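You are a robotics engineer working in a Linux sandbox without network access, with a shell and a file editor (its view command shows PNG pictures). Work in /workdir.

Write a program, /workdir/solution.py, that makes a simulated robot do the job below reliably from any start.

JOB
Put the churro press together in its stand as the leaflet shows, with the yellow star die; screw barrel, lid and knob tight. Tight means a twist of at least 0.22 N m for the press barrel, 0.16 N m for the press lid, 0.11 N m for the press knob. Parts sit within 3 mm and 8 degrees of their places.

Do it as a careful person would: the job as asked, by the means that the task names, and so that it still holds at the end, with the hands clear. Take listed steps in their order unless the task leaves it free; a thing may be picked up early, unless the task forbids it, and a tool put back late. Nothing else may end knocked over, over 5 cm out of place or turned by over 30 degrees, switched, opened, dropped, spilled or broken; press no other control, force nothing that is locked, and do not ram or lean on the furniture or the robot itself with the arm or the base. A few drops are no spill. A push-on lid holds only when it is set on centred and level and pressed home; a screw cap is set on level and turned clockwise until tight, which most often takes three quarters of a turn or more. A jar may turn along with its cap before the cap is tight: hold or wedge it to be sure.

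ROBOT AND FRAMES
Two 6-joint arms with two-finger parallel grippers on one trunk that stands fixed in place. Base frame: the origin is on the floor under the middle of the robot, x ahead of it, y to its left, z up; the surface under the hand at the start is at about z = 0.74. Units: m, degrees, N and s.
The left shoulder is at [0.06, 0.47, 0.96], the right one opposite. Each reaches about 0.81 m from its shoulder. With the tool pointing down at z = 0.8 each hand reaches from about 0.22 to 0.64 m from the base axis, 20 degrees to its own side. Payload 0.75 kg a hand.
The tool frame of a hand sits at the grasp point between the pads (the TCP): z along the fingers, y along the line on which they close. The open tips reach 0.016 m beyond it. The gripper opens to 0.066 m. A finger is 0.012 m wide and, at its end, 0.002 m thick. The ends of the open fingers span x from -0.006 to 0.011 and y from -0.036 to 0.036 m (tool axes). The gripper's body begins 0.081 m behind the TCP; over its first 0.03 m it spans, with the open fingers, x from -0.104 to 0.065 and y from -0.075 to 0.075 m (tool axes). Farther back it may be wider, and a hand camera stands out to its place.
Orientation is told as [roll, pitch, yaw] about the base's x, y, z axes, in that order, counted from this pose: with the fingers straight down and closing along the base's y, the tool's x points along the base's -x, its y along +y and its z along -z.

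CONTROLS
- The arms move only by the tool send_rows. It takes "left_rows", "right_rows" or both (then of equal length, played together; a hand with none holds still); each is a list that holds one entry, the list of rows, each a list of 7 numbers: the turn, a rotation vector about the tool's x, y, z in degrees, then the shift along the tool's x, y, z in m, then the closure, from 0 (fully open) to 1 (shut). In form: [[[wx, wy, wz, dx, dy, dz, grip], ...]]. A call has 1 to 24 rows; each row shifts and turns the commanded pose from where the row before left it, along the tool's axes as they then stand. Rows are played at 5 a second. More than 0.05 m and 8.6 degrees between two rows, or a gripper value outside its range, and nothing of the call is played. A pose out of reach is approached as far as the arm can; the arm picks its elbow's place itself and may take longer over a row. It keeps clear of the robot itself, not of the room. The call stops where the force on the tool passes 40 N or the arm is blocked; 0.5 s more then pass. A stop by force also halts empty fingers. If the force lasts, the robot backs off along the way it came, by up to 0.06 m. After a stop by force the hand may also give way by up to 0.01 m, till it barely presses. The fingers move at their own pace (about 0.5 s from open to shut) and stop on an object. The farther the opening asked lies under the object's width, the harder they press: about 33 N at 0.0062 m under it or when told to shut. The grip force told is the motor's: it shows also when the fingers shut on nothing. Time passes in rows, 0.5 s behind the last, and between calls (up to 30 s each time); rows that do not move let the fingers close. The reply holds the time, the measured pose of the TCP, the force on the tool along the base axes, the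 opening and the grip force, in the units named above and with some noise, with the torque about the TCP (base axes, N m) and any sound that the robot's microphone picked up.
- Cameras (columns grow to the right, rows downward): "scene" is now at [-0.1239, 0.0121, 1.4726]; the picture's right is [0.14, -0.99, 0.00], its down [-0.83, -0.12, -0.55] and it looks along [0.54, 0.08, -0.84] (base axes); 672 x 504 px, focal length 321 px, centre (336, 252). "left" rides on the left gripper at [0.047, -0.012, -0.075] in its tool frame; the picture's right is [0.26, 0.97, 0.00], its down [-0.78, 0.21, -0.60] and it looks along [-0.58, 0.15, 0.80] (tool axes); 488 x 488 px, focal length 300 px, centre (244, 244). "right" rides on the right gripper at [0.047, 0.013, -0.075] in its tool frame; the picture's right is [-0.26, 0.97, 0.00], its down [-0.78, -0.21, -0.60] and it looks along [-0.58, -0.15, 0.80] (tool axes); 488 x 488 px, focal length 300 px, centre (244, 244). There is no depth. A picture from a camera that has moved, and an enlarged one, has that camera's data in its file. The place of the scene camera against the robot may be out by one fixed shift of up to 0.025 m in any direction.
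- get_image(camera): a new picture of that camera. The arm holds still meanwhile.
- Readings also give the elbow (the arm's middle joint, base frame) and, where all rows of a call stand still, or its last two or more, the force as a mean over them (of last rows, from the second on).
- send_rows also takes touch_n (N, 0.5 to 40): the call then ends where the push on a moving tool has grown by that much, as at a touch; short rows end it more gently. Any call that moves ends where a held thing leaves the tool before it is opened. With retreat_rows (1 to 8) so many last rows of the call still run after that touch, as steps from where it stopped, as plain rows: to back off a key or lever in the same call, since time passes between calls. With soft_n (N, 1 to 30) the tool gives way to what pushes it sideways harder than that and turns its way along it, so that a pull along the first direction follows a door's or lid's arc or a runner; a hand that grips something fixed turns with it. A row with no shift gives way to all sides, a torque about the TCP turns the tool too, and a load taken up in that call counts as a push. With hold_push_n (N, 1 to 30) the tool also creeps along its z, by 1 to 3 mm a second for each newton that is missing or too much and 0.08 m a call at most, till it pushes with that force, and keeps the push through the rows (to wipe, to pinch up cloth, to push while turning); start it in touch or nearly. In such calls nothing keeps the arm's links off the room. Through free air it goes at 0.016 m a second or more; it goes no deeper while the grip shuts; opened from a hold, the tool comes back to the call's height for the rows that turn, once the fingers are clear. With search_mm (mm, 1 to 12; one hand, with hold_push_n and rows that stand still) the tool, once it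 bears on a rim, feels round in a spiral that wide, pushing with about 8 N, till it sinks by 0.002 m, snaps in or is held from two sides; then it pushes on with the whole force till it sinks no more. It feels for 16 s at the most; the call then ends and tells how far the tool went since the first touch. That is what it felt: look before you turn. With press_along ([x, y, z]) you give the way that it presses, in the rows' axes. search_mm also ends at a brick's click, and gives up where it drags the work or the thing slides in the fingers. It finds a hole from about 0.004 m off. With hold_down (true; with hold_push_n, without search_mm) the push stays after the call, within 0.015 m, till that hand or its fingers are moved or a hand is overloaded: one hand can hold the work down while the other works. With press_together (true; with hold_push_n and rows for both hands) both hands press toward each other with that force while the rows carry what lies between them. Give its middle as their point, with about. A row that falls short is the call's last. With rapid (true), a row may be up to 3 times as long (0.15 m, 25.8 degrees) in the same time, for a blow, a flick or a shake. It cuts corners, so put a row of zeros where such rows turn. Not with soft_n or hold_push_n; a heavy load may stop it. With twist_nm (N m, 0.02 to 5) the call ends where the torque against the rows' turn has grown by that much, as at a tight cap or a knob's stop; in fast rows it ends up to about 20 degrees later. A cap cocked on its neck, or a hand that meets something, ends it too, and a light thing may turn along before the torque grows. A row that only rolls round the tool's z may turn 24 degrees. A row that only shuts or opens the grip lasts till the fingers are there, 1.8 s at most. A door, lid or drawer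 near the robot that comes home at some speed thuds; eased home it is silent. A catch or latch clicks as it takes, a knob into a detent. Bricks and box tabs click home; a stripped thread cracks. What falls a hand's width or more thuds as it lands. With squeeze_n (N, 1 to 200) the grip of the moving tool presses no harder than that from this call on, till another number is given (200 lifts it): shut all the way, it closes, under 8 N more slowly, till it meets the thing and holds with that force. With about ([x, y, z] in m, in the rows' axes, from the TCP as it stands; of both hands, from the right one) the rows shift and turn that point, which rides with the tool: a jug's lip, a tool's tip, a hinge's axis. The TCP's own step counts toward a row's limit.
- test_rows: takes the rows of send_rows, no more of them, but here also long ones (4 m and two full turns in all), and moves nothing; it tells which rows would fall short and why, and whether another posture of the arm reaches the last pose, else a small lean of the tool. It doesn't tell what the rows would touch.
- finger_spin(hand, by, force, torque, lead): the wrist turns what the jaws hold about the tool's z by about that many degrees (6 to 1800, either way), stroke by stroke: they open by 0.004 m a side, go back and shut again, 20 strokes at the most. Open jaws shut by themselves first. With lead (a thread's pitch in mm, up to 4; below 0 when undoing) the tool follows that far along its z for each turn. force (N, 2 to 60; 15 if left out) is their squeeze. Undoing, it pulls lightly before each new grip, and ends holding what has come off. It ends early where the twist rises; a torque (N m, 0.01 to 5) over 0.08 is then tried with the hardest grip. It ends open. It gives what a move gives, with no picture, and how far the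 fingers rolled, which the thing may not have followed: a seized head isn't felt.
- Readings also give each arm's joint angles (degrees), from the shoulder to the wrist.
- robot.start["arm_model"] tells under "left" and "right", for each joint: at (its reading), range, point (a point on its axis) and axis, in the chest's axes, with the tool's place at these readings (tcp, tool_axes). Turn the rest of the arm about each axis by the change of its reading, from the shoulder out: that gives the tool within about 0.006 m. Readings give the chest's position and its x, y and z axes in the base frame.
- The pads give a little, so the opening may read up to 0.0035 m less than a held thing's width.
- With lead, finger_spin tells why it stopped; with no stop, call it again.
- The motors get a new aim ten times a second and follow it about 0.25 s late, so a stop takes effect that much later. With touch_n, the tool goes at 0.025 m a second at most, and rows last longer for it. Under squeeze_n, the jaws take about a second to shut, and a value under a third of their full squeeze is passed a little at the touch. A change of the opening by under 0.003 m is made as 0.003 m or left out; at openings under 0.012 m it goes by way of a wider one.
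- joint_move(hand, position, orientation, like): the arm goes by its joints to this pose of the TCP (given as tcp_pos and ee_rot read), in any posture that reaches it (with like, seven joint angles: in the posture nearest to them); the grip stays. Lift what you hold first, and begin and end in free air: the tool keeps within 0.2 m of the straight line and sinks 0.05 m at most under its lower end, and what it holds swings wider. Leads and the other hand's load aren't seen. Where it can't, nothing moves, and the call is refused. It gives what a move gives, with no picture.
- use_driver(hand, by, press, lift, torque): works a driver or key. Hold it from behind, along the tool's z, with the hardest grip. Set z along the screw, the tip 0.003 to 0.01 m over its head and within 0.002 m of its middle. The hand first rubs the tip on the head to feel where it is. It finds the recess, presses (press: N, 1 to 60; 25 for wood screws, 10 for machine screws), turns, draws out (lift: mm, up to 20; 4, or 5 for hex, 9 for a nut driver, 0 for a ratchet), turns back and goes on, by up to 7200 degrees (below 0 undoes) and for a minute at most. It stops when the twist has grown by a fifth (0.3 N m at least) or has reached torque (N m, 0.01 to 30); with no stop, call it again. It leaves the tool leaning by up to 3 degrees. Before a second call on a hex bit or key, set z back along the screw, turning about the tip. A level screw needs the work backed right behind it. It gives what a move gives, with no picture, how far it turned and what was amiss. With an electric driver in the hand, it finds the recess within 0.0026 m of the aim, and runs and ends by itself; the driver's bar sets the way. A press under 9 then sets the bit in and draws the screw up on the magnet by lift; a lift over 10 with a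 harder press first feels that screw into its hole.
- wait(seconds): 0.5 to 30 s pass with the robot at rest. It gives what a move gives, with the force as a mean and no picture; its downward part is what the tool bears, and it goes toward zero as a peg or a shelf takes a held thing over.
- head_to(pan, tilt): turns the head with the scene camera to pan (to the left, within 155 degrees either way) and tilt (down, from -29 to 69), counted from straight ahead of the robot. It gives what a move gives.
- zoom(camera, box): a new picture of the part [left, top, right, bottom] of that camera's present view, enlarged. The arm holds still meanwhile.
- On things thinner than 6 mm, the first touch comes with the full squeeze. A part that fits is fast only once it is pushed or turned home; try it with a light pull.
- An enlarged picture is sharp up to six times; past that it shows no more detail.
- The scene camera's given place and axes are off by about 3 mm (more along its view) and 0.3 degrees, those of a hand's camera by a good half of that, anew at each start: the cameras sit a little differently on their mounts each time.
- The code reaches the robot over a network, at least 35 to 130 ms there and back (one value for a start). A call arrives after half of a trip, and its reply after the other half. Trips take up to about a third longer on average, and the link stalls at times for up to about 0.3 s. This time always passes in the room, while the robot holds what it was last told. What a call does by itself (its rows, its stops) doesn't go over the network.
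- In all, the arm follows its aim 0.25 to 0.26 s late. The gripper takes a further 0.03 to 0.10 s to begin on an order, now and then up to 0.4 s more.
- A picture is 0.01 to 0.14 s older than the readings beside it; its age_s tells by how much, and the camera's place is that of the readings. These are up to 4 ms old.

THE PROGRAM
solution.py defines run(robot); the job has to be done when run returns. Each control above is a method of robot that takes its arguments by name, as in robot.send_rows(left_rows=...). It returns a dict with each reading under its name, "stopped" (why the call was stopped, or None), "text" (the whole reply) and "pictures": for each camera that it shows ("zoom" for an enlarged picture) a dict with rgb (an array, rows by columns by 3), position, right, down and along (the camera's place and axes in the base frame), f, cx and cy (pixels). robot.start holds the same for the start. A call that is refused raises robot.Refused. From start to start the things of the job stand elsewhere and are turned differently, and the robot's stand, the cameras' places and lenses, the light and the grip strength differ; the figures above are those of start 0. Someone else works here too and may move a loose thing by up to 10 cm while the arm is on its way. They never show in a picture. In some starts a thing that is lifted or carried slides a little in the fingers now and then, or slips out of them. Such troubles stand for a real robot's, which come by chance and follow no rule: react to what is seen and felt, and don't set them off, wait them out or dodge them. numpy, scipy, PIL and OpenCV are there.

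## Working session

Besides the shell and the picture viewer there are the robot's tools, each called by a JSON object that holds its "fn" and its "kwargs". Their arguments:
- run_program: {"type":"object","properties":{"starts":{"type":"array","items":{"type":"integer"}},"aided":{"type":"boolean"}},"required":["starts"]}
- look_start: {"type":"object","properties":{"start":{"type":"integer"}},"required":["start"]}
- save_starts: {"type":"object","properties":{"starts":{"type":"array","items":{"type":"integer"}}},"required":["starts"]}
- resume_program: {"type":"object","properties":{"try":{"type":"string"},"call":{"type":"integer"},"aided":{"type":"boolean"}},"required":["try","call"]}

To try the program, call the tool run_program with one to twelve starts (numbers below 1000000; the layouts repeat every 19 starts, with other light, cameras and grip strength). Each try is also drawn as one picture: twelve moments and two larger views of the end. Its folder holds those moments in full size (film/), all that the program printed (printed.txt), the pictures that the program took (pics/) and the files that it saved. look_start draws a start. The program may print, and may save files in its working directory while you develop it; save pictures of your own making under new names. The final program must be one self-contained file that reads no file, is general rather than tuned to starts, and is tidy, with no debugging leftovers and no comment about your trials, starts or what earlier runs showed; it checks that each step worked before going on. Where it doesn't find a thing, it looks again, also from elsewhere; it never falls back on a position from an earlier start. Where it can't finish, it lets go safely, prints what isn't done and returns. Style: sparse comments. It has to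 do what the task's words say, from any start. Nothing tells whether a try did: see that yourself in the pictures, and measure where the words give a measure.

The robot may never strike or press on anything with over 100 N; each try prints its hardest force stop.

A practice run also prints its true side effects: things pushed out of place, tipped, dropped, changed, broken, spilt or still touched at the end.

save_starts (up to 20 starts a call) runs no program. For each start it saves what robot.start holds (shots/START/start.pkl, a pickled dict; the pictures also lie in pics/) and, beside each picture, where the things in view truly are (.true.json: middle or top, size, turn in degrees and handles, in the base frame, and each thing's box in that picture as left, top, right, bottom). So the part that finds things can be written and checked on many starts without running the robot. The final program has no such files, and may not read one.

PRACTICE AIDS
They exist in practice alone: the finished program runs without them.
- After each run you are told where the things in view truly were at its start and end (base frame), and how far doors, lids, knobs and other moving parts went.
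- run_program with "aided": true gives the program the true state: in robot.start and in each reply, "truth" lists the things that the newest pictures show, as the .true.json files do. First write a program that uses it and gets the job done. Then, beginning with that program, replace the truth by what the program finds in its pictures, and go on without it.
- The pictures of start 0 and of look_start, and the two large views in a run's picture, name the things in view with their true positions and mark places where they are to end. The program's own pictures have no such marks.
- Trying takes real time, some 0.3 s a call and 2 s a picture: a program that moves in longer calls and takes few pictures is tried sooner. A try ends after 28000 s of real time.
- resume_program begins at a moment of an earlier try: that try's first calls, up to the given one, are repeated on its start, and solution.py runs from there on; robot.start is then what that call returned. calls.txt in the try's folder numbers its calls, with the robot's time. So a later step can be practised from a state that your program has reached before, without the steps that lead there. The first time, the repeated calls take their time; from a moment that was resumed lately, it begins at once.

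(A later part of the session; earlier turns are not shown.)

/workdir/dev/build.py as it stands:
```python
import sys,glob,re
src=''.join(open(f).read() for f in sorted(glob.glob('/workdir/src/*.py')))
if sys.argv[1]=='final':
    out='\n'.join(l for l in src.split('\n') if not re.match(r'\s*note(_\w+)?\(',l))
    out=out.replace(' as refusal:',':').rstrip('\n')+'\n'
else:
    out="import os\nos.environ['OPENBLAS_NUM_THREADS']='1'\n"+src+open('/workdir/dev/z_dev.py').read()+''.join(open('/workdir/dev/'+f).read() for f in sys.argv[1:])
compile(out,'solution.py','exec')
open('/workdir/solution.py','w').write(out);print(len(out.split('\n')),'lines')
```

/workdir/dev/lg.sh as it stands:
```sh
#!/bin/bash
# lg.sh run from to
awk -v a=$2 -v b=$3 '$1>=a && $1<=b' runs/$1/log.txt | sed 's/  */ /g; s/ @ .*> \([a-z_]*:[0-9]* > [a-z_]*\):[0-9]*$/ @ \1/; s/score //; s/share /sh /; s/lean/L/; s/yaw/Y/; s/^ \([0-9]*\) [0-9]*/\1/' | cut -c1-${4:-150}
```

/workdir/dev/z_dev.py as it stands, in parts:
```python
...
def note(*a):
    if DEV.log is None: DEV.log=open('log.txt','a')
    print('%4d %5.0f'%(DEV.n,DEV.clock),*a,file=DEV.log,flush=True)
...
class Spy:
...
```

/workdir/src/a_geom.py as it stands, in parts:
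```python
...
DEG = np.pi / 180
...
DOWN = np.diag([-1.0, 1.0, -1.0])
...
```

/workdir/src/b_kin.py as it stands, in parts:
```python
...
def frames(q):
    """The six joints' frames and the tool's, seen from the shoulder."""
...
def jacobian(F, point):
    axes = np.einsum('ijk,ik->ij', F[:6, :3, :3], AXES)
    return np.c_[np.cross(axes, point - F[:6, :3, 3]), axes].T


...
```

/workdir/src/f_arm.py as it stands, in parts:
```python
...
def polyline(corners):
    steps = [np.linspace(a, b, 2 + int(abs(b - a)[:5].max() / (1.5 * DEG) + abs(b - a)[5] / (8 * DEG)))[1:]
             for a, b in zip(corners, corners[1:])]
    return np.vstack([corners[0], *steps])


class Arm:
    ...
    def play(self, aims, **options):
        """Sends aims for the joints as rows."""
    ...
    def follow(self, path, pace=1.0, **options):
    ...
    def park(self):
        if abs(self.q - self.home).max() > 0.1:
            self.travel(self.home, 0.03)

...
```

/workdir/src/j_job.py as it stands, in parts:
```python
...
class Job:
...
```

{"fn": "run_program", "kwargs": {"starts": [57,67,69], "aided": true}}

```text
start 57: the program ran to its end; ended at 720 s after 516 calls; force stops 4, the hardest at 44 N; side effects: none; picture: runs/026_start57/film.png
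truly, at the start (base frame, m): press stand middle [0.506, 0.087, 0.765], turned 68.0 degrees; nozzle ring middle [0.483, 0.27, 0.758], turned -90.0 degrees; star die middle [0.495, 0.436, 0.759], turned 73.0 degrees; sealing ring middle [0.483, 0.38, 0.756], turned -90.0 degrees; press piston middle [0.445, -0.316, 0.838], turned -177.0 degrees; handle bar middle [0.388, -0.11, 0.754], turned -90.0 degrees; press barrel middle [0.488, -0.065, 0.811], turned -90.0 degrees; press lid middle [0.483, -0.15, 0.757], turned -90.0 degrees; press knob middle [0.551, -0.167, 0.753], turned -34.0 degrees; barrel tray middle [0.438, -0.15, 0.749], turned -90.0 degrees; flat die middle [0.393, 0.25, 0.758], turned -90.0 degrees; nozzle tray middle [0.438, 0.33, 0.749], turned -90.0 degrees; churro press leaflet middle [0.732, 0.056, 0.873], turned -95.0 degrees
truly, at the end (base frame, m): press stand middle [0.298, 0.114, 0.765], turned 68.0 degrees; nozzle ring middle [0.296, 0.098, 0.826], turned 143.0 degrees; press piston middle [0.445, -0.316, 0.838], turned -177.0 degrees; handle bar middle [0.388, -0.11, 0.754], turned -90.0 degrees; press barrel middle [0.27, 0.044, 0.792], turned -84.0 degrees; press lid middle [0.483, -0.15, 0.757], turned -90.0 degrees; press knob middle [0.551, -0.167, 0.753], turned -34.0 degrees; round die middle [0.393, 0.41, 0.758], turned -90.0 degrees; nozzle tray middle [0.438, 0.33, 0.749], turned -90.0 degrees; flat die middle [0.393, 0.25, 0.758], turned -90.0 degrees
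truly, parts that move: left hall console drawer slides from 0 (shut) to 125 (open) mm: 0 at the start, 0 to 0 on the way, 0 at the end
Trying again: the left arm was stopped.
Trying again: the barrel is not where it was.
Trying again: the left arm was stopped.
Trying again: the left arm was stopped.
Trying again: the left arm was stopped.
Stopped: the left arm was stopped. Not done: fit the barrel, fit the piston, fit the lid, fit the bar, fit the knob, square the bar.

start 67: the program ran to its end; ended at 1016 s after 757 calls; force stops 0; side effects: none; picture: runs/026_start67/film.png
truly, at the start (base frame, m): press stand middle [0.341, 0.147, 0.765], turned -69.0 degrees; nozzle ring middle [0.383, 0.32, 0.758], turned -90.0 degrees; star die middle [0.293, 0.38, 0.758], turned -90.0 degrees; sealing ring middle [0.383, 0.43, 0.756], turned -90.0 degrees; press piston middle [0.208, -0.12, 0.838], turned -11.0 degrees; handle bar middle [0.226, 0.018, 0.748], turned -89.0 degrees; press barrel middle [0.317, -0.009, 0.768], turned 172.0 degrees; press lid middle [0.383, -0.1, 0.757], turned -90.0 degrees; press knob middle [0.42, -0.216, 0.759], turned 155.0 degrees; barrel tray middle [0.338, -0.1, 0.749], turned -90.0 degrees; flat die middle [0.293, 0.3, 0.758], turned -90.0 degrees; nozzle tray middle [0.338, 0.38, 0.749], turned -90.0 degrees; round die middle [0.293, 0.46, 0.758], turned -90.0 degrees; churro press leaflet middle [0.638, 0.14, 0.873], turned -90.0 degrees
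truly, at the end (base frame, m): press stand middle [0.341, 0.147, 0.765], turned -69.0 degrees; nozzle ring middle [0.341, 0.147, 0.792], turned -132.0 degrees; star die middle [0.341, 0.147, 0.783], turned -120.0 degrees; sealing ring middle [0.341, 0.147, 0.794], turned -134.0 degrees; press piston middle [0.341, 0.147, 0.89], turned 10.0 degrees; handle bar middle [0.226, 0.018, 0.748], turned -89.0 degrees; press barrel middle [0.341, 0.147, 0.861], turned 85.0 degrees; press lid middle [0.341, 0.147, 0.929], turned -179.0 degrees; press knob middle [0.42, -0.216, 0.759], turned 155.0 degrees; round die middle [0.292, 0.46, 0.758], turned -90.0 degrees; nozzle tray middle [0.337, 0.38, 0.749], turned -90.0 degrees; flat die middle [0.292, 0.3, 0.758], turned -90.0 degrees; yellow t-shirt middle [0.591, 0.618, 0.777], its own corners (two of the hem, then the upper outer ends) [[0.588, 0.622, 0.769], [0.597, 0.613, 0.746], [0.612, 0.687, 0.746], [0.602, 0.538, 0.766]], the middle of its top edge [0.653, 0.622, 0.75], 21% lying open
Trying again: the left arm was stopped.
Trying again: the left arm was stopped.
Trying again: the left arm was stopped.
Trying again: the left arm was stopped.
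Trying again: the left arm was stopped.
Stopped: the left arm was stopped. Not done: fit the bar, fit the knob, square the bar.

start 69: the program ran to its end; ended at 1469 s after 1050 calls; force stops 0; side effects: none; picture: runs/026_start69/film.png
truly, at the start (base frame, m): press stand middle [0.43, -0.002, 0.765], turned -179.0 degrees; nozzle ring middle [0.504, 0.17, 0.758], turned 177.0 degrees; star die middle [0.418, 0.237, 0.756], turned 114.0 degrees; sealing ring middle [0.533, 0.28, 0.756], turned -90.0 degrees; press piston middle [0.535, -0.262, 0.844], turned -174.0 degrees; handle bar middle [0.438, -0.21, 0.754], turned -90.0 degrees; press barrel middle [0.538, -0.165, 0.811], turned -90.0 degrees; press lid middle [0.553, -0.408, 0.751], turned 26.0 degrees; press knob middle [0.41, -0.318, 0.759], turned 151.0 degrees; flat die middle [0.443, 0.15, 0.758], turned -90.0 degrees; barrel tray middle [0.488, -0.25, 0.749], turned -90.0 degrees; nozzle tray middle [0.488, 0.23, 0.749], turned -90.0 degrees; round die middle [0.443, 0.31, 0.758], turned -90.0 degrees
truly, at the end (base frame, m): press stand middle [0.312, -0.039, 0.765], turned -178.0 degrees; nozzle ring middle [0.312, -0.039, 0.792], turned 122.0 degrees; star die middle [0.311, -0.039, 0.783], turned 38.0 degrees; sealing ring middle [0.311, -0.039, 0.794], turned -61.0 degrees; handle bar middle [0.312, -0.039, 0.97], turned 2.0 degrees; press barrel middle [0.312, -0.039, 0.861], turned 129.0 degrees; press lid middle [0.312, -0.039, 0.929], turned 167.0 degrees; press knob middle [0.312, -0.039, 0.991], turned -180.0 degrees; round die middle [0.443, 0.31, 0.758], turned -90.0 degrees; barrel tray middle [0.488, -0.25, 0.749], turned -90.0 degrees
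The press is assembled.
```

```bash
cd /workdir && cat > dev/sm.sh <<'EOF'
#!/bin/bash
# sm.sh runNumber
for d in runs/$1_start*; do s=${d##*start}; echo "== $s (layout $((s%19)))  $(tail -1 $d/log.txt) $(grep -c . $d/printed.txt)"; grep -E "TROUBLE|SUNK|TIGHT|CAUGHT|ANEW|BAR |Error|SET DOWN" $d/log.txt | sed 's/  */ /g; s/ @ .*> \([a-z_]*\):[0-9]* > \([a-z_]*\):[0-9]*$/ @\1>\2/; s/^ *\([0-9]*\) [0-9]* /\1 /; s/SUNK \([a-z]*\) left \([-0-9.]*\).*/\1 \2/; s/SET DOWN \([a-z]*\).*/relay/; s/ idle.*//; s/\(CAUGHT [A-Za-z]*\).*/\1/; s/\(askew [-0-9.]*\).*/\1/; s/TROUBLE/!!/' | cut -c1-90 | tr '\n' ';'; echo; done
EOF
chmod +x dev/sm.sh; dev/sm.sh 026
```

```text
== 57 (layout 0)   516   720 END cpu 65 6
152 ring 0.4;200 die 1.3;244 seal 1.2;280 relay;319 barrel 0.2;429 !! the left arm was stopped @roll>play;452 !! the barrel is not where it was @pick>hover;468 !! the left arm was stopped @follow>play;483 !! the left arm was stopped @follow>play;498 !! the left arm was stopped @follow>play;513 !! the left arm was stopped @follow>play;
== 67 (layout 10)   757  1016 END cpu 67 6
120 ring -0.1;168 die -0.1;208 seal 0.3;254 relay;293 barrel -0.1;401 TIGHT barrel;468 piston -2.8;511 relay;574 lid -0.4;665 TIGHT lid;674 !! the left arm was stopped @follow>play;693 !! the left arm was stopped @follow>play;708 !! the left arm was stopped @follow>play;723 !! the left arm was stopped @follow>play;738 !! the left arm was stopped @follow>play;753 !! the left arm was stopped @follow>play;
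== 69 (layout 12)  1050  1469 END cpu 44 1
145 ring 0.1;187 die 17.3;214 die 0.1;263 seal 0.7;308 relay;355 barrel 0.4;440 TIGHT barrel;514 piston -3.3;593 lid -0.0;675 TIGHT lid;741 bar -4.4;798 knob -0.6;802 CAUGHT True;999 TIGHT knob;1004 BAR askew 88.8;1025 BAR askew 8.8;1046 BAR askew -0.0;
```

```bash
cd /workdir && dev/lg.sh 026_start57 385 452 140 | grep -v "line up\|lower\|see \|FIND\|variants" | awk '{ if ($2=="screw") print $1,$4,$6,$8,$9,$10,$11,$13,$(NF-2),$(NF-1),$NF; else print}' | cut -c1-230 | awk 'NR%2==1 || $2!~/^[0-9]/'; dev/lg.sh 026_start67 670 675 250
```

```text
385 1045 -0.08 1.03 (-0.1 -0.3 56.0 0.1 [-3.3, 4.6, 3.3]
387 1055 -0.05 0.77 (-0.3 -0.4 56.0 0.2 [-1.9, 2.9, 3.4]
389 1065 -0.13 0.70 (-0.5 -0.7 55.9 0.3 [4.0, -5.8, 11.3]
391 1075 -0.11 0.93 (-0.4 -0.7 55.9 0.3 [-2.5, 2.6, 3.2]
393 1085 -0.19 0.83 (-0.5 -0.9 55.7 0.3 [3.9, -5.6, 11.0]
395 1092 -0.39 1.53 (-0.3 -0.2 55.7 0.2 [-4.8, 5.5, 0.2]
397 1095 -0.28 1.36 (-0.1 0.4 55.5 0.3 [-5.0, 5.6, 1.5]
399 1101 -0.10 0.87 (-0.2 -1.1 55.8 0.4 [-0.1, -0.7, 6.1]
401 1108 -0.41 1.96 (0.1 -0.6 55.4 0.3 [3.5, -6.4, 8.2]
403 1110 -0.48 1.97 (0.4 0.2 55.3 0.2 [-8.2, 10.2, 0.8]
405 1112 -0.55 2.12 (0.1 0.5 55.2 0.4 [-2.0, 0.9, 3.6]
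407 1114 -0.62 2.71 (0.1 0.4 54.9 0.3 [0.4, -2.5, 4.6]
409 1115 -0.48 2.13 (-0.2 0.6 54.8 0.4 [-1.9, 0.4, 5.0]
411 1117 -0.53 2.11 (0.3 0.5 54.8 0.4 [-7.1, 7.8, 1.7]
413 1119 -0.47 2.16 (0.5 0.7 54.8 0.4 [-1.6, 1.2, 5.2]
415 1122 -0.42 1.86 (1.0 0.1 54.8 0.4 [-0.5, -0.9, 4.7]
417 1128 -0.23 1.18 (3.2 -0.6 54.7 0.1 [-5.1, 8.3, 3.2]
419 1131 -0.32 1.38 (3.7 -0.4 54.7 0.2 [-4.3, 8.7, 2.6]
421 1134 -0.42 1.89 (3.9 -0.6 54.9 0.1 [0.4, 2.6, 8.2]
423 1136 -0.48 2.18 (4.4 -0.7 54.8 0.2 [-4.5, 9.1, 4.4]
425 1138 -0.42 2.07 (4.3 -0.9 54.7 0.1 [2.2, -1.1, 9.5]
427 1141 -0.43 1.85 (3.5 -1.8 54.9 0.1 [-0.5, 3.7, 6.2]
428 STOP left stopped in row 1 (left hand): the held thing left the tool; the commanded pose is now the measured one left joints allow a tur
429 regained [0. 0.93 0.35 0. 0. 0. ]
429 TROUBLE the left arm was stopped @ roll:1102 > play
438 travel left [ 5. -22. 108. -0. 94. 5.] miss [-0. 0.26 -0.21 -0.18 0.16 -0.02]
439 travel right [ -5. -21. 108. -0. 94. -5.] miss [ 0.1 1.14 -0.58 -0.07 0.24 0.09]
448 PLAN barrel left tilt 45 cost 5.8 (direct inf, first 0.8 last 0.2) (433.0 111.0 740.0 L 0.0 Y 0)
451 travel left [ 86. 28. 115. -44. 73. -35.] miss [ 0.02 0.27 0.02 0.12 -0.15 -0.02]
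452 TROUBLE the barrel is not where it was @ pick:1559 > hover
670 see stand scene 0.98 sh 0.57 chi 0.0 [ 0.02 0.03 0.00 -0.01 0.03 -0.00] (338.8 147.4 740.0 L 0.0 Y 111)
671 see bar scene 0.95 sh 0.82 chi 0.4 [ 0.04 -0.09 -0.22 -0.04 -0.12 -0.08] (223.8 18.2 739.8 L 0.2 Y 91)
671 PLAN bar left tilt 0 cost 3.3 (direct 3.3, first 1.0 last 0.1) False
673 STOP left None left hand out of reach, approached as far as the arm can: row 23 (row 23: the arm would meet the robot's body; short by 0.015 m and 0.0 degrees) | left joints allow a turn about the tool's z of: [0.0, 0.0]
674 regained [ 0.02 0.92 0.51 0.05 -0.02 -0.01]
674 TROUBLE the left arm was stopped @ follow:978 > play
```

```bash
cd /workdir && cat > dev/x12.py <<'EOF'
def run(robot):
    robot=Spy(robot);job=Job(robot);w=job.world;job.park();a=job.arms[0];out=[]
    def probe(q,j,tag):
        a.follow(polyline([a.q,np.radians(q)]));res=[]
        for sign in (1,-1):
            d=np.eye(6)[j]*sign*DEG;a.play([a.aim+d,a.aim+2*d]);L=[]
            for k in range(7):
                a.play([a.aim+0.7*d]);F=frames(a.q);J=jacobian(F,F[-1,:3,3])
                L.append(((a.aim-a.q)[j]/DEG,-(J.T@np.r_[a.force,a.reply['left_moment']])[j]))
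            res.append(np.mean(L,0))
        note(tag,q,'lag mid %.2f half %.2f  torque mid %.3f half %.3f'%((res[0][0]+res[1][0])/2,(res[0][0]-res[1][0])/2,(res[0][1]+res[1][1])/2,(res[0][1]-res[1][1])/2))
    for q5 in (100,70,45,20): probe([0,-30,110,0,q5,0],4,'J5')
    for q6 in (-135,-90,-45,0,45,90): probe([0,-30,110,0,20,q6],5,'J6')
    probe([0,-30,110,0,100,0],5,'J6 down')
    for q4 in (0,30,60,90): probe([0,-30,115,q4,90,0],3,'J4')
EOF
python3 dev/build.py x12.py
```

```text
1964 lines
```

{"fn": "run_program", "kwargs": {"starts": [0], "aided": true}}

```text
start 0: the program ran to its end; ended at 261 s after 259 calls; force stops 0; side effects: none; picture: runs/027_start0/film.png
truly, at the start (base frame, m): press stand middle [0.506, 0.087, 0.765], turned 68.0 degrees; nozzle ring middle [0.483, 0.27, 0.758], turned -90.0 degrees; star die middle [0.496, 0.436, 0.759], turned 73.0 degrees; sealing ring middle [0.483, 0.38, 0.756], turned -90.0 degrees; press piston middle [0.445, -0.316, 0.838], turned -177.0 degrees; handle bar middle [0.388, -0.11, 0.754], turned -90.0 degrees; press barrel middle [0.488, -0.065, 0.811], turned -90.0 degrees; press lid middle [0.483, -0.15, 0.757], turned -90.0 degrees; press knob middle [0.551, -0.167, 0.753], turned -34.0 degrees; flat die middle [0.393, 0.25, 0.758], turned -90.0 degrees; barrel tray middle [0.438, -0.15, 0.749], turned -90.0 degrees; nozzle tray middle [0.438, 0.33, 0.749], turned -90.0 degrees; round die middle [0.393, 0.41, 0.758], turned -90.0 degrees; churro press leaflet middle [0.732, 0.056, 0.873], turned -95.0 degrees
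truly, at the end (base frame, m): press stand middle [0.506, 0.087, 0.765], turned 68.0 degrees; nozzle ring middle [0.483, 0.27, 0.758], turned -90.0 degrees; star die middle [0.496, 0.436, 0.759], turned 73.0 degrees; sealing ring middle [0.483, 0.38, 0.756], turned -90.0 degrees; press piston middle [0.445, -0.316, 0.838], turned -177.0 degrees; handle bar middle [0.388, -0.11, 0.754], turned -90.0 degrees; press barrel middle [0.488, -0.065, 0.811], turned -90.0 degrees; press lid middle [0.483, -0.15, 0.757], turned -90.0 degrees; press knob middle [0.551, -0.167, 0.753], turned -34.0 degrees
```

```bash
cd /workdir && cut -c12-200 runs/027_start0/log.txt | grep "^J"
```

```text
J5 [0, -30, 110, 0, 100, 0] lag mid 0.01 half 0.29  torque mid 1.417 half 0.569
J5 [0, -30, 110, 0, 70, 0] lag mid -0.01 half 0.25  torque mid -1.326 half 0.102
J5 [0, -30, 110, 0, 45, 0] lag mid 0.05 half 0.28  torque mid -0.527 half 0.281
J5 [0, -30, 110, 0, 20, 0] lag mid -0.00 half 0.32  torque mid 0.886 half 0.440
J6 [0, -30, 110, 0, 20, -135] lag mid 0.42 half -0.20  torque mid 0.019 half 0.007
J6 [0, -30, 110, 0, 20, -90] lag mid 0.21 half -0.22  torque mid 0.010 half 0.013
J6 [0, -30, 110, 0, 20, -45] lag mid -0.01 half -0.35  torque mid 0.022 half 0.014
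J6 [0, -30, 110, 0, 20, 0] lag mid -0.14 half 0.08  torque mid 0.012 half 0.046
J6 [0, -30, 110, 0, 20, 45] lag mid -0.49 half -0.27  torque mid -0.008 half 0.066
J6 [0, -30, 110, 0, 20, 90] lag mid 0.20 half -0.54  torque mid -0.002 half 0.035
J6 down [0, -30, 110, 0, 100, 0] lag mid -0.01 half 0.31  torque mid -0.002 half 0.025
J4 [0, -30, 115, 0, 90, 0] lag mid 0.06 half 0.25  torque mid -0.015 half 0.003
J4 [0, -30, 115, 30, 90, 0] lag mid 0.24 half 0.31  torque mid 0.349 half 0.232
J4 [0, -30, 115, 60, 90, 0] lag mid 0.36 half 0.35  torque mid -0.278 half -0.053
J4 [0, -30, 115, 90, 90, 0] lag mid 0.45 half 0.28  torque mid 1.019 half 0.092
```

```bash
cd /workdir && wc -l src/* && cat src/j_job.py
```

```text
  126 src/a_geom.py
   78 src/b_kin.py
  170 src/c_shapes.py
  134 src/d_vision.py
  149 src/dd_find.py
  194 src/e_world.py
  251 src/f_arm.py
  187 src/g_eyes.py
  178 src/i_plan.py
  401 src/j_job.py
 1868 total
# ----------------------------------------------------------------- the job

class Job:
    def __init__(self, robot):
        self.robot, self.world = robot, World()
        self.world.read(robot.start)
        self.arms = [Arm(robot, self.world, hand) for hand in SIDE]
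        self.eyes = Eyes(robot, self.world)
        self.turned, self.offered = dict.fromkeys(SEATS, 0.0), set()

    # ---- finding and fetching

    def park(self, but=None):
        for arm in self.arms:
            if arm is not but:
                arm.park()

    def prepare(self):
        self.park()
        if self.eyes.ground is None:
            self.eyes.survey()
        for name in ('stand', *TALL):
            self.locate(name)
        for arm in self.arms:
            self.eyes.calibrate(arm)
            arm.park()
            note('CAL', np.degrees(self.world.zeros(arm.hand)))

    def locate(self, name):
        """Makes sure of where a thing is."""
        world, eyes = self.world, self.eyes
        self.park()
        if name in world.holder:
            if eyes.check(name, 'scene') is not False:
                return
            world.forget(name)
        if name in self.offered and eyes.seated(name):
            return
        eyes.survey()
        if name not in world.holder:
            eyes.hunt(self.arms, name)
            self.park()

    def hover(self, arm, name, G, back):
        """Waits over a part and looks at it; tells whether it still is where it was."""
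        world, before = self.world, self.world.pose(name)
        self.park(but=arm)
        arm.open()
        arm.travel(world.joints(arm.hand, backed(before @ G, back)))
        if not (self.eyes.check(name, arm.hand, 0.015) or world.holder[name] and self.eyes.check(name, 'scene')):
            world.forget(name)
            raise Trouble(f'the {name} is not where it was')
        moved = offset(before, world.pose(name))
        return norm(moved[:3]) < 0.012 and norm(moved[3:]) < 12 * DEG

    def seize(self, arm, name, grip, goal):
        arm.open(grip.width + GAPE)
        way, overlap = goal[:3, 2], np.clip(SHAPES[name].height - apply(grip.T, UP * FINGERTIP)[2], 0, 0.012)
        arm.line_up(backed(goal, overlap + 0.007), PAD, way, 1.2 * MM)
        if (arm.lower(backed(goal, 0.003), PAD, way, 3.5 * MM) or arm.lower(goal, PAD, way, push=3 * MM)) > 0.004:
            raise Trouble(f'something is in the way of the {arm.hand} hand')
        arm.close(grip.force)
        note('CLOSED', name, '%.1f' % (arm.opening / MM), arm.reply[arm.hand + '_grip_force'], show(arm.miss(goal, PAD)))
        if not (arm.gripping and -0.35 * grip.width - 0.002 < arm.opening - grip.width < 0.003):
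            raise Trouble(f'the fingers missed the {name}')

    def take_hold(self, arm, name, grip, goal):
        T = self.world.pose(name)
        self.seize(arm, name, grip, goal)
        centring = arm.miss(goal, PAD)[:3] @ arm.tool[:3, 1] * arm.tool[:3, 1]
        give = ([2.5, 1.5, 0.7], [2, 2, 1]) if name == 'seal' else ([0.8, 0.6, 0.6], 0.8)
        self.world.put(name, shifted(T, -centring), *give, arm.hand)

    def seen_in_hand(self, arm, name):
        cameras = ('scene', arm.hand) if name in TALL else (arm.hand, 'scene')
        return arm.gripping and any(self.eyes.check(name, camera, reach)
                                    for camera in cameras for reach in (0.006, SHAPES[name].size))

    def still_held(self, arm, name):
        if not self.seen_in_hand(arm, name):
            raise Trouble(f'the {name} has slipped')
        note('  in hand', name, '%.1f' % (arm.opening / MM), where(pose(DOWN) @ self.world.local(name)), truth(name))

    def pick(self, arm, name, grip):
        world = self.world
        for _ in range(3):
            cost, G = take(arm, name, grip, world.pose(name))
            if not np.isfinite(cost):
                raise Trouble(f'the {name} is out of reach')
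            if self.hover(arm, name, G, grip.back):
                break
        note('PICK', name, where(world.pose(name)), truth(name))
        self.take_hold(arm, name, grip, world.pose(name) @ G)
        arm.glide(shifted(arm.tool, UP * 0.04))
        self.still_held(arm, name)

    def let_go(self, arm, back):
        arm.relax()
        arm.open(arm.opening + GAPE)
        arm.glide(backed(arm.tool, back))

    def set_down(self, arm, name, spots):
        world = self.world
        grip = Grip(inv(world.local(name)), 0, arm.opening, 0, GRIPS[name][0].back + 0.02 * (name == 'barrel'))
        ways = [(*take(arm, name, grip, spot), spot) for spot in spots]
        cost, G, spot = min(ways, key=lambda way: way[0], default=[np.inf] * 3)
        if not np.isfinite(cost):
            raise Trouble(f'there is no room to set the {name} down')
        spot = spot @ G @ world.local(name)
        arm.travel(world.joints(arm.hand, shifted(spot, UP * 0.035) @ inv(world.local(name))))
        self.eyes.check(name, arm.hand if name in TALL else 'scene')
        unsure = 0 if self.seen_in_hand(arm, name) else 0.01
        goal, foot = spot @ inv(world.local(name)), world.local(name)[:3, 3]
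        arm.line_up(shifted(goal, UP * (0.011 + unsure)), foot, within=2 * MM)
        arm.lower(shifted(goal, -UP * (0.005 + unsure)), foot, push=2 * MM)
        world.put(name, pose(spot[:3, :3], [*world.pose(name)[:2, 3], spot[2, 3]]), [2, 2, 0.5], [0.5, 0.5, 3])
        self.let_go(arm, grip.back)
        note('SET DOWN', name, where(world.pose(name)), truth(name))

    def fetch(self, name):
        """Gets a part into the hand that can fit it."""
        world = self.world
        for _ in range(4):
            arm, grip, spot = plan(self.arms, name, world.pose(name), free_spots(world, self.eyes.ground, name))
            self.pick(arm, name, grip)
            if spot is None:
                return arm, grip
            self.set_down(arm, name, [spot])
            self.locate(name)
        raise Trouble(f'the {name} does not come within reach')

    def bring_stand(self):
        """Slides the stand by its collar to where the hands can work."""
        world = self.world
        self.locate('stand')
        move = work_spot(world, self.eyes.ground)
        if not move.any():
            return
        arm, grip, G = towing(self.arms, move)
        if not self.hover(arm, 'stand', G, grip.back):
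            raise Trouble('the stand is not where it was')
        goal = world.pose('stand') @ G
        self.seize(arm, 'stand', grip, goal)
        try:
            arm.tow(shifted(goal, move), PAD)
        finally:
            world.lay('stand', arm.tool @ inv(G))
        self.let_go(arm, grip.back)
        arm.park()
        self.eyes.survey()
        note('TOWED', where(world.pose('stand')), truth('stand'))

    # ---- fitting

    def above(self, name, R, height, aside=0):
        """The tool's pose that has a held part at this height over the table, on the axis of what guides it there."""
        seat = SEATS[name]
        guide, level = ('barrel', seat.release) if name == 'lid' and height < 0.205 else (seat.onto, seat.entry)
        T = self.world.pose(guide)
        mouth = apply(T, UP * (TABLE + level - T[2, 3]))[:2] + aside
        return pose(R, [*mouth, TABLE + height]) @ inv(self.world.local(name))

    def insert(self, arm, name, grip):
        """Lowers a held part onto its seat, or onto the start of its thread."""
        world, eyes, seat = self.world, self.eyes, SEATS[name]
        self.offered.add(name)
        for attempt in range(7):
            cost, turn = fit_in(arm, name, world.local(name), grip.width)
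            if not np.isfinite(cost):
                raise Trouble(f'the {name} sits badly in the hand')
            T = world.pose('stand') @ turn @ inv(world.local(name))
            arm.travel(world.joints(arm.hand, lookout(arm.hand, name, T)))
            if not eyes.sees('stand', 'scene', arm.hand):
                raise Trouble('the stand is not where it was')
            if seat.onto != 'stand':
                eyes.sees(seat.onto, 'scene', arm.hand)
            eyes.check(name, arm.hand if name in TALL else 'scene')
            self.still_held(arm, name)

            R = levelled(world.pose('stand') @ turn)[:3, :3]
            aside = 0.2 * MM * attempt * (attempt > 1) * rz(2.4 * attempt)[:2, 0]
            left = self.sink(arm, name, R, aside)
            note('SUNK', name, 'left %.1f' % (left / MM), where(inv(world.pose('stand')) @ world.pose(name)))
            if left < (5 if name in THREADS else 2.5) * MM and (name != 'knob' or self.knob_holds(arm, R, aside)):
                return
            arm.glide(self.above(name, R, seat.over + 0.015), 0.03)
        raise Trouble(f'the {name} does not go into its place')

    def sink(self, arm, name, R, aside):
        """Gives how far above its mark the part has come to rest."""
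        seat, foot = SEATS[name], self.world.local(name)[:3, 3]
        end = seat.release - 0.003 * (seat.release - seat.rest < 0.01)
        arm.glide(self.above(name, R, seat.over + 0.02, aside))
        arm.line_up(self.above(name, R, seat.over + 0.011, aside), foot)
        for height, step in (seat.entry + 0.007, 4), (seat.entry - 0.005, 1.5), (seat.release + 0.009, 6), (end, 1.5):
            if arm.lower(self.above(name, R, max(height, end), aside), foot, step=step * MM):
                break
        return self.world.pose(name)[2, 3] - TABLE - seat.release

    def knob_holds(self, arm, R, aside):
        """Lifts the knob a little: if its thread has caught, the bar comes along."""
        world, bar = self.world, self.world.pose('bar')
        arm.roll(40 * DEG)
        seated = self.above('knob', rz(-40 * DEG) @ R, SEATS['knob'].release, aside)
        arm.glide(shifted(seated, UP * 0.012), 0.03)
        caught = self.eyes.sees('bar', 'scene', arm.hand, reach=0.015) and world.pose('bar')[2, 3] > bar[2, 3] + 0.003
        note('CAUGHT', caught, where(world.local('bar')), truth('bar'))
        world.put('bar', pose(world.pose('bar')[:3, :3], bar[:3, 3]), 1, [0.8, 0.8, 3], 'stand')
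        if caught:
            self.turned['knob'] = 40 * DEG
            arm.glide(shifted(seated, UP * 0.003), 0.02)
            arm.lower(shifted(seated, -UP * 0.003), world.local('knob')[:3, 3])
        return caught

    def leave(self, arm, name, back):
        """Lets go of a part that should now stand on the press's axis."""
        world = self.world
        T = levelled(inv(world.pose('stand')) @ world.pose(name))
        T[:3, 3] = [*T[:2, 3] * (0.6 if name in ('bar', 'knob') else 0), self.due_height(name)]
        world.put(name, world.pose('stand') @ T, [0.5, 0.5, 1.5] if T[2, 3] < 0.2 else 1.2, [0.8, 0.8, 3], 'stand')
        self.let_go(arm, back)

    def inspect(self, arm, name):
        """Makes sure that a part is in its place."""
        if not self.eyes.sees(name, arm.hand, 'scene'):
            arm.park()
            if not self.eyes.check(name, 'scene', 0.015):
                self.world.forget(name)
                raise Trouble(f'the {name} is not in the press')
        T = self.world.local(name)
        note('SITS', name, where(T), truth(name))
        if abs(T[2, 3] - SEATS[name].rest) > 2.5 * MM or lean(T) > 6 * DEG:
            raise Trouble(f'the {name} does not sit right')

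    # ---- screwing

    def thread_left(self, name):
        """The angle that a thread should still have to go."""
        return (SEATS[name].release - SEATS[name].rest) / THREADS[name].pitch * 2 * np.pi - self.turned[name]

    def due_height(self, name):
        lift = max(self.thread_left(name), 0) * THREADS[name].pitch / (2 * np.pi) if name in THREADS else 0
        return SEATS[name].rest + lift

    def regrip(self, arm, name):
        """Grips a part of the press from straight above, with the wrist wound back. Gives the part's height."""
        world, grip = self.world, next(grip for grip in GRIPS[name] if not grip.tilt)
        G = turns(name) @ grip.T
        q = world.joints(arm.hand, backed(levelled(world.pose(name)) @ G, 0.02))
        best = abs(q[:, 5] - LOWEST[5] - 11 * DEG).argmin()
        if abs(q[best] - arm.q)[:5].max() < 0.2:
            arm.roll(q[best, 5] - arm.q[5], 20 * DEG)
            if not (self.eyes.check(name, arm.hand) or self.eyes.check(name, 'scene')):
                raise Trouble(f'the {name} is not where it was')
        else:
            self.hover(arm, name, G[best], SEATS[name].over - SEATS[name].rest + 0.02)
        note('REGRIP', name, where(world.local(name)), truth(name))
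        height = world.local(name)[2, 3]
        self.take_hold(arm, name, grip, levelled(world.pose(name)) @ G[best])
        return height

    def start_thread_anew(self, arm, name):
        R, release = levelled(self.world.pose(name))[:3, :3], SEATS[name].release
        arm.line_up(self.above(name, R, release + 0.009), self.world.local(name)[:3, 3], within=MM)
        arm.lower(self.above(name, R, release - 0.003), self.world.local(name)[:3, 3])
        note('ANEW', name, where(inv(self.world.pose('stand')) @ self.world.pose(name)))
        self.turned[name] = 0.0

    def stroke(self, arm, name, idle):
        """Screws as far as the wrist goes; tells whether the thread is tight. Notes its free twist in idle."""
        (pitch, twist, push), loads = THREADS[name], [0.0] * 6
        if push:
            arm.press(push)
        while arm.q[5] < HIGHEST[5] - 6 * DEG:
            left = self.thread_left(name)
            enough = twist * np.clip(1 + 0.03 * left, 0.8, 1)
            if np.mean(loads[-5:]) > enough if push else min(loads[-3:]) > enough:
                return True
            if push and left < 0.5 and np.mean(loads[-2:]) > 0.06 and norm(arm.force) < 30:
                arm.press(3)
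            step = np.clip(left - 50 * DEG, 5 * DEG, 80 * DEG)
            if loads[-1] > 0.13:
                step = (4 if push else 0.5 if loads[-1] > enough else 1.5) * DEG
            step = min(step, HIGHEST[5] - 4 * DEG - arm.q[5])
            arm.roll(step, 8 * DEG, pitch * step / (2 * np.pi), twist_nm=0.6)
            self.turned[name] += step
            if left > 0.5:
                idle.append(-arm.twist)
            loads.append(-arm.twist - np.median(idle))
            note('  screw', name, '%.0f twist %.2f lag %.2f' % (self.turned[name] / DEG, arm.twist, (arm.aim - arm.q)[5] / DEG), where(inv(self.world.pose('stand')) @ self.world.pose(name)), arm.force)
        return False

    def tighten(self, arm, name):
        world, seat, idle = self.world, SEATS[name], [0.06]
        if world.held(arm.hand) and (lean(pose(DOWN) @ world.local(name)) > 3 * DEG
                                     or norm(world.local(name)[:2, 3]) > 2 * MM):
            self.leave(arm, name, 0.02)
        for _ in range(7 + int(self.thread_left(name) / 4)):
            if not world.held(arm.hand):
                height = self.regrip(arm, name)
                lag = height - self.due_height(name)
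                if lag > 2 * MM and height < seat.release - MM:
                    self.turned[name] = (seat.release - height + 0.5 * MM) / THREADS[name].pitch * 2 * np.pi
                elif abs(lag) > 3 * MM or name != 'knob' and self.thread_left(name) < -2 * np.pi:
                    self.start_thread_anew(arm, name)
            tight = self.stroke(arm, name, idle) and self.thread_left(name) < 2 * np.pi
            self.leave(arm, name, 0.04 if tight else 0.02)
            if tight:
                note('TIGHT', name, 'idle %.2f' % np.median(idle))
                return
        raise Trouble(f'the {name} does not get tight')

    # ---- the steps

    def nearest_arm(self):
        return self.arms[stretch(self.world.pose('stand')[:3, 3]).argmin()]

    def mount(self, name):
        world = self.world
        for other in dict.fromkeys(('stand', *TALL, name)):
            if not world.holder.get(other):
                self.locate(other)
        arm = self.nearest_arm()
        if world.holder[name] != 'stand':
            self.turned[name] = 0.0
            arm, grip = self.fetch(name)
            self.insert(arm, name, grip)
            if name not in THREADS:
                self.leave(arm, name, grip.back)
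        if name in THREADS:
            self.tighten(arm, name)
        arm.open()
        self.inspect(arm, name)

    def square_bar(self):
        """Turns the piston by its knob, the way that tightens, until the bar lies along the stand."""
        arm = self.nearest_arm()
        for _ in range(6):
            if not self.eyes.sees('bar', 'scene', arm.hand, reach=0.04):
                raise Trouble('the bar is not in view')
            askew = wrap(heading(self.world.local('bar')[:3, 0]), np.pi)
            note('BAR askew %.1f' % (askew / DEG), truth('bar'), truth('piston'), truth('knob'))
            if abs(askew) < 4 * DEG:
                return
            self.regrip(arm, 'knob')
            arm.roll(askew % np.pi * (0.9 if askew % np.pi > 0.5 else 1), 4 * DEG, twist_nm=0.4)
            self.leave(arm, 'knob', 0.03)
            arm.open()
        raise Trouble('the bar does not turn with the knob')

    def empty_hand(self, arm):
        world, name = self.world, self.world.held(arm.hand)
        if name and arm.gripping:
            seat, place = SEATS[name], (inv(world.pose('stand')) @ world.pose(name))[:3, 3]
            if norm(place[:2]) < 0.015 and place[2] < seat.over + 0.012 and name in self.offered:
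                if place[2] < seat.release + 0.002 or self.turned[name]:
                    return self.leave(arm, name, 0.03)
                arm.glide(shifted(arm.tool, UP * (seat.over + 0.015 - place[2])), 0.03)
            self.set_down(arm, name, free_spots(world, self.eyes.ground, name))
        elif arm.grip:
            if name:
                world.forget(name)
            self.let_go(arm, 0.03)
        arm.open()

    def recover(self):
        """Empties the hands safely and takes them out of the way."""
        for arm in self.arms:
            self.empty_hand(arm)
        self.park()

    def persist(self, step, *arguments):
        """Does a step; after a mishap tidies up, looks again and tries anew."""
        for attempt in range(6):
            try:
                if attempt:
                    self.recover()
                    self.eyes.survey()
                return step(*arguments)
            except (Trouble, self.robot.Refused) as trouble:
                note_trouble(trouble)
                if attempt == 5:
                    raise Trouble(trouble) from None
                print(f'Trying again: {trouble}.')


def run(robot):
    job = Job(robot)
    steps = [('look round', job.prepare), ('bring the stand within reach', job.bring_stand),
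             *((f'fit the {name}', job.mount, name) for name in SEATS), ('square the bar', job.square_bar)]
    try:
        while steps:
            job.persist(*steps[0][1:])
            steps.pop(0)
        print('The press is assembled.')
    except Trouble as trouble:
        print(f'Stopped: {trouble}. Not done: {", ".join(step[0] for step in steps)}.')
    try:
        job.persist(job.recover)
    except Trouble as trouble:
        print(f'The hands are not clear: {trouble}.')
```

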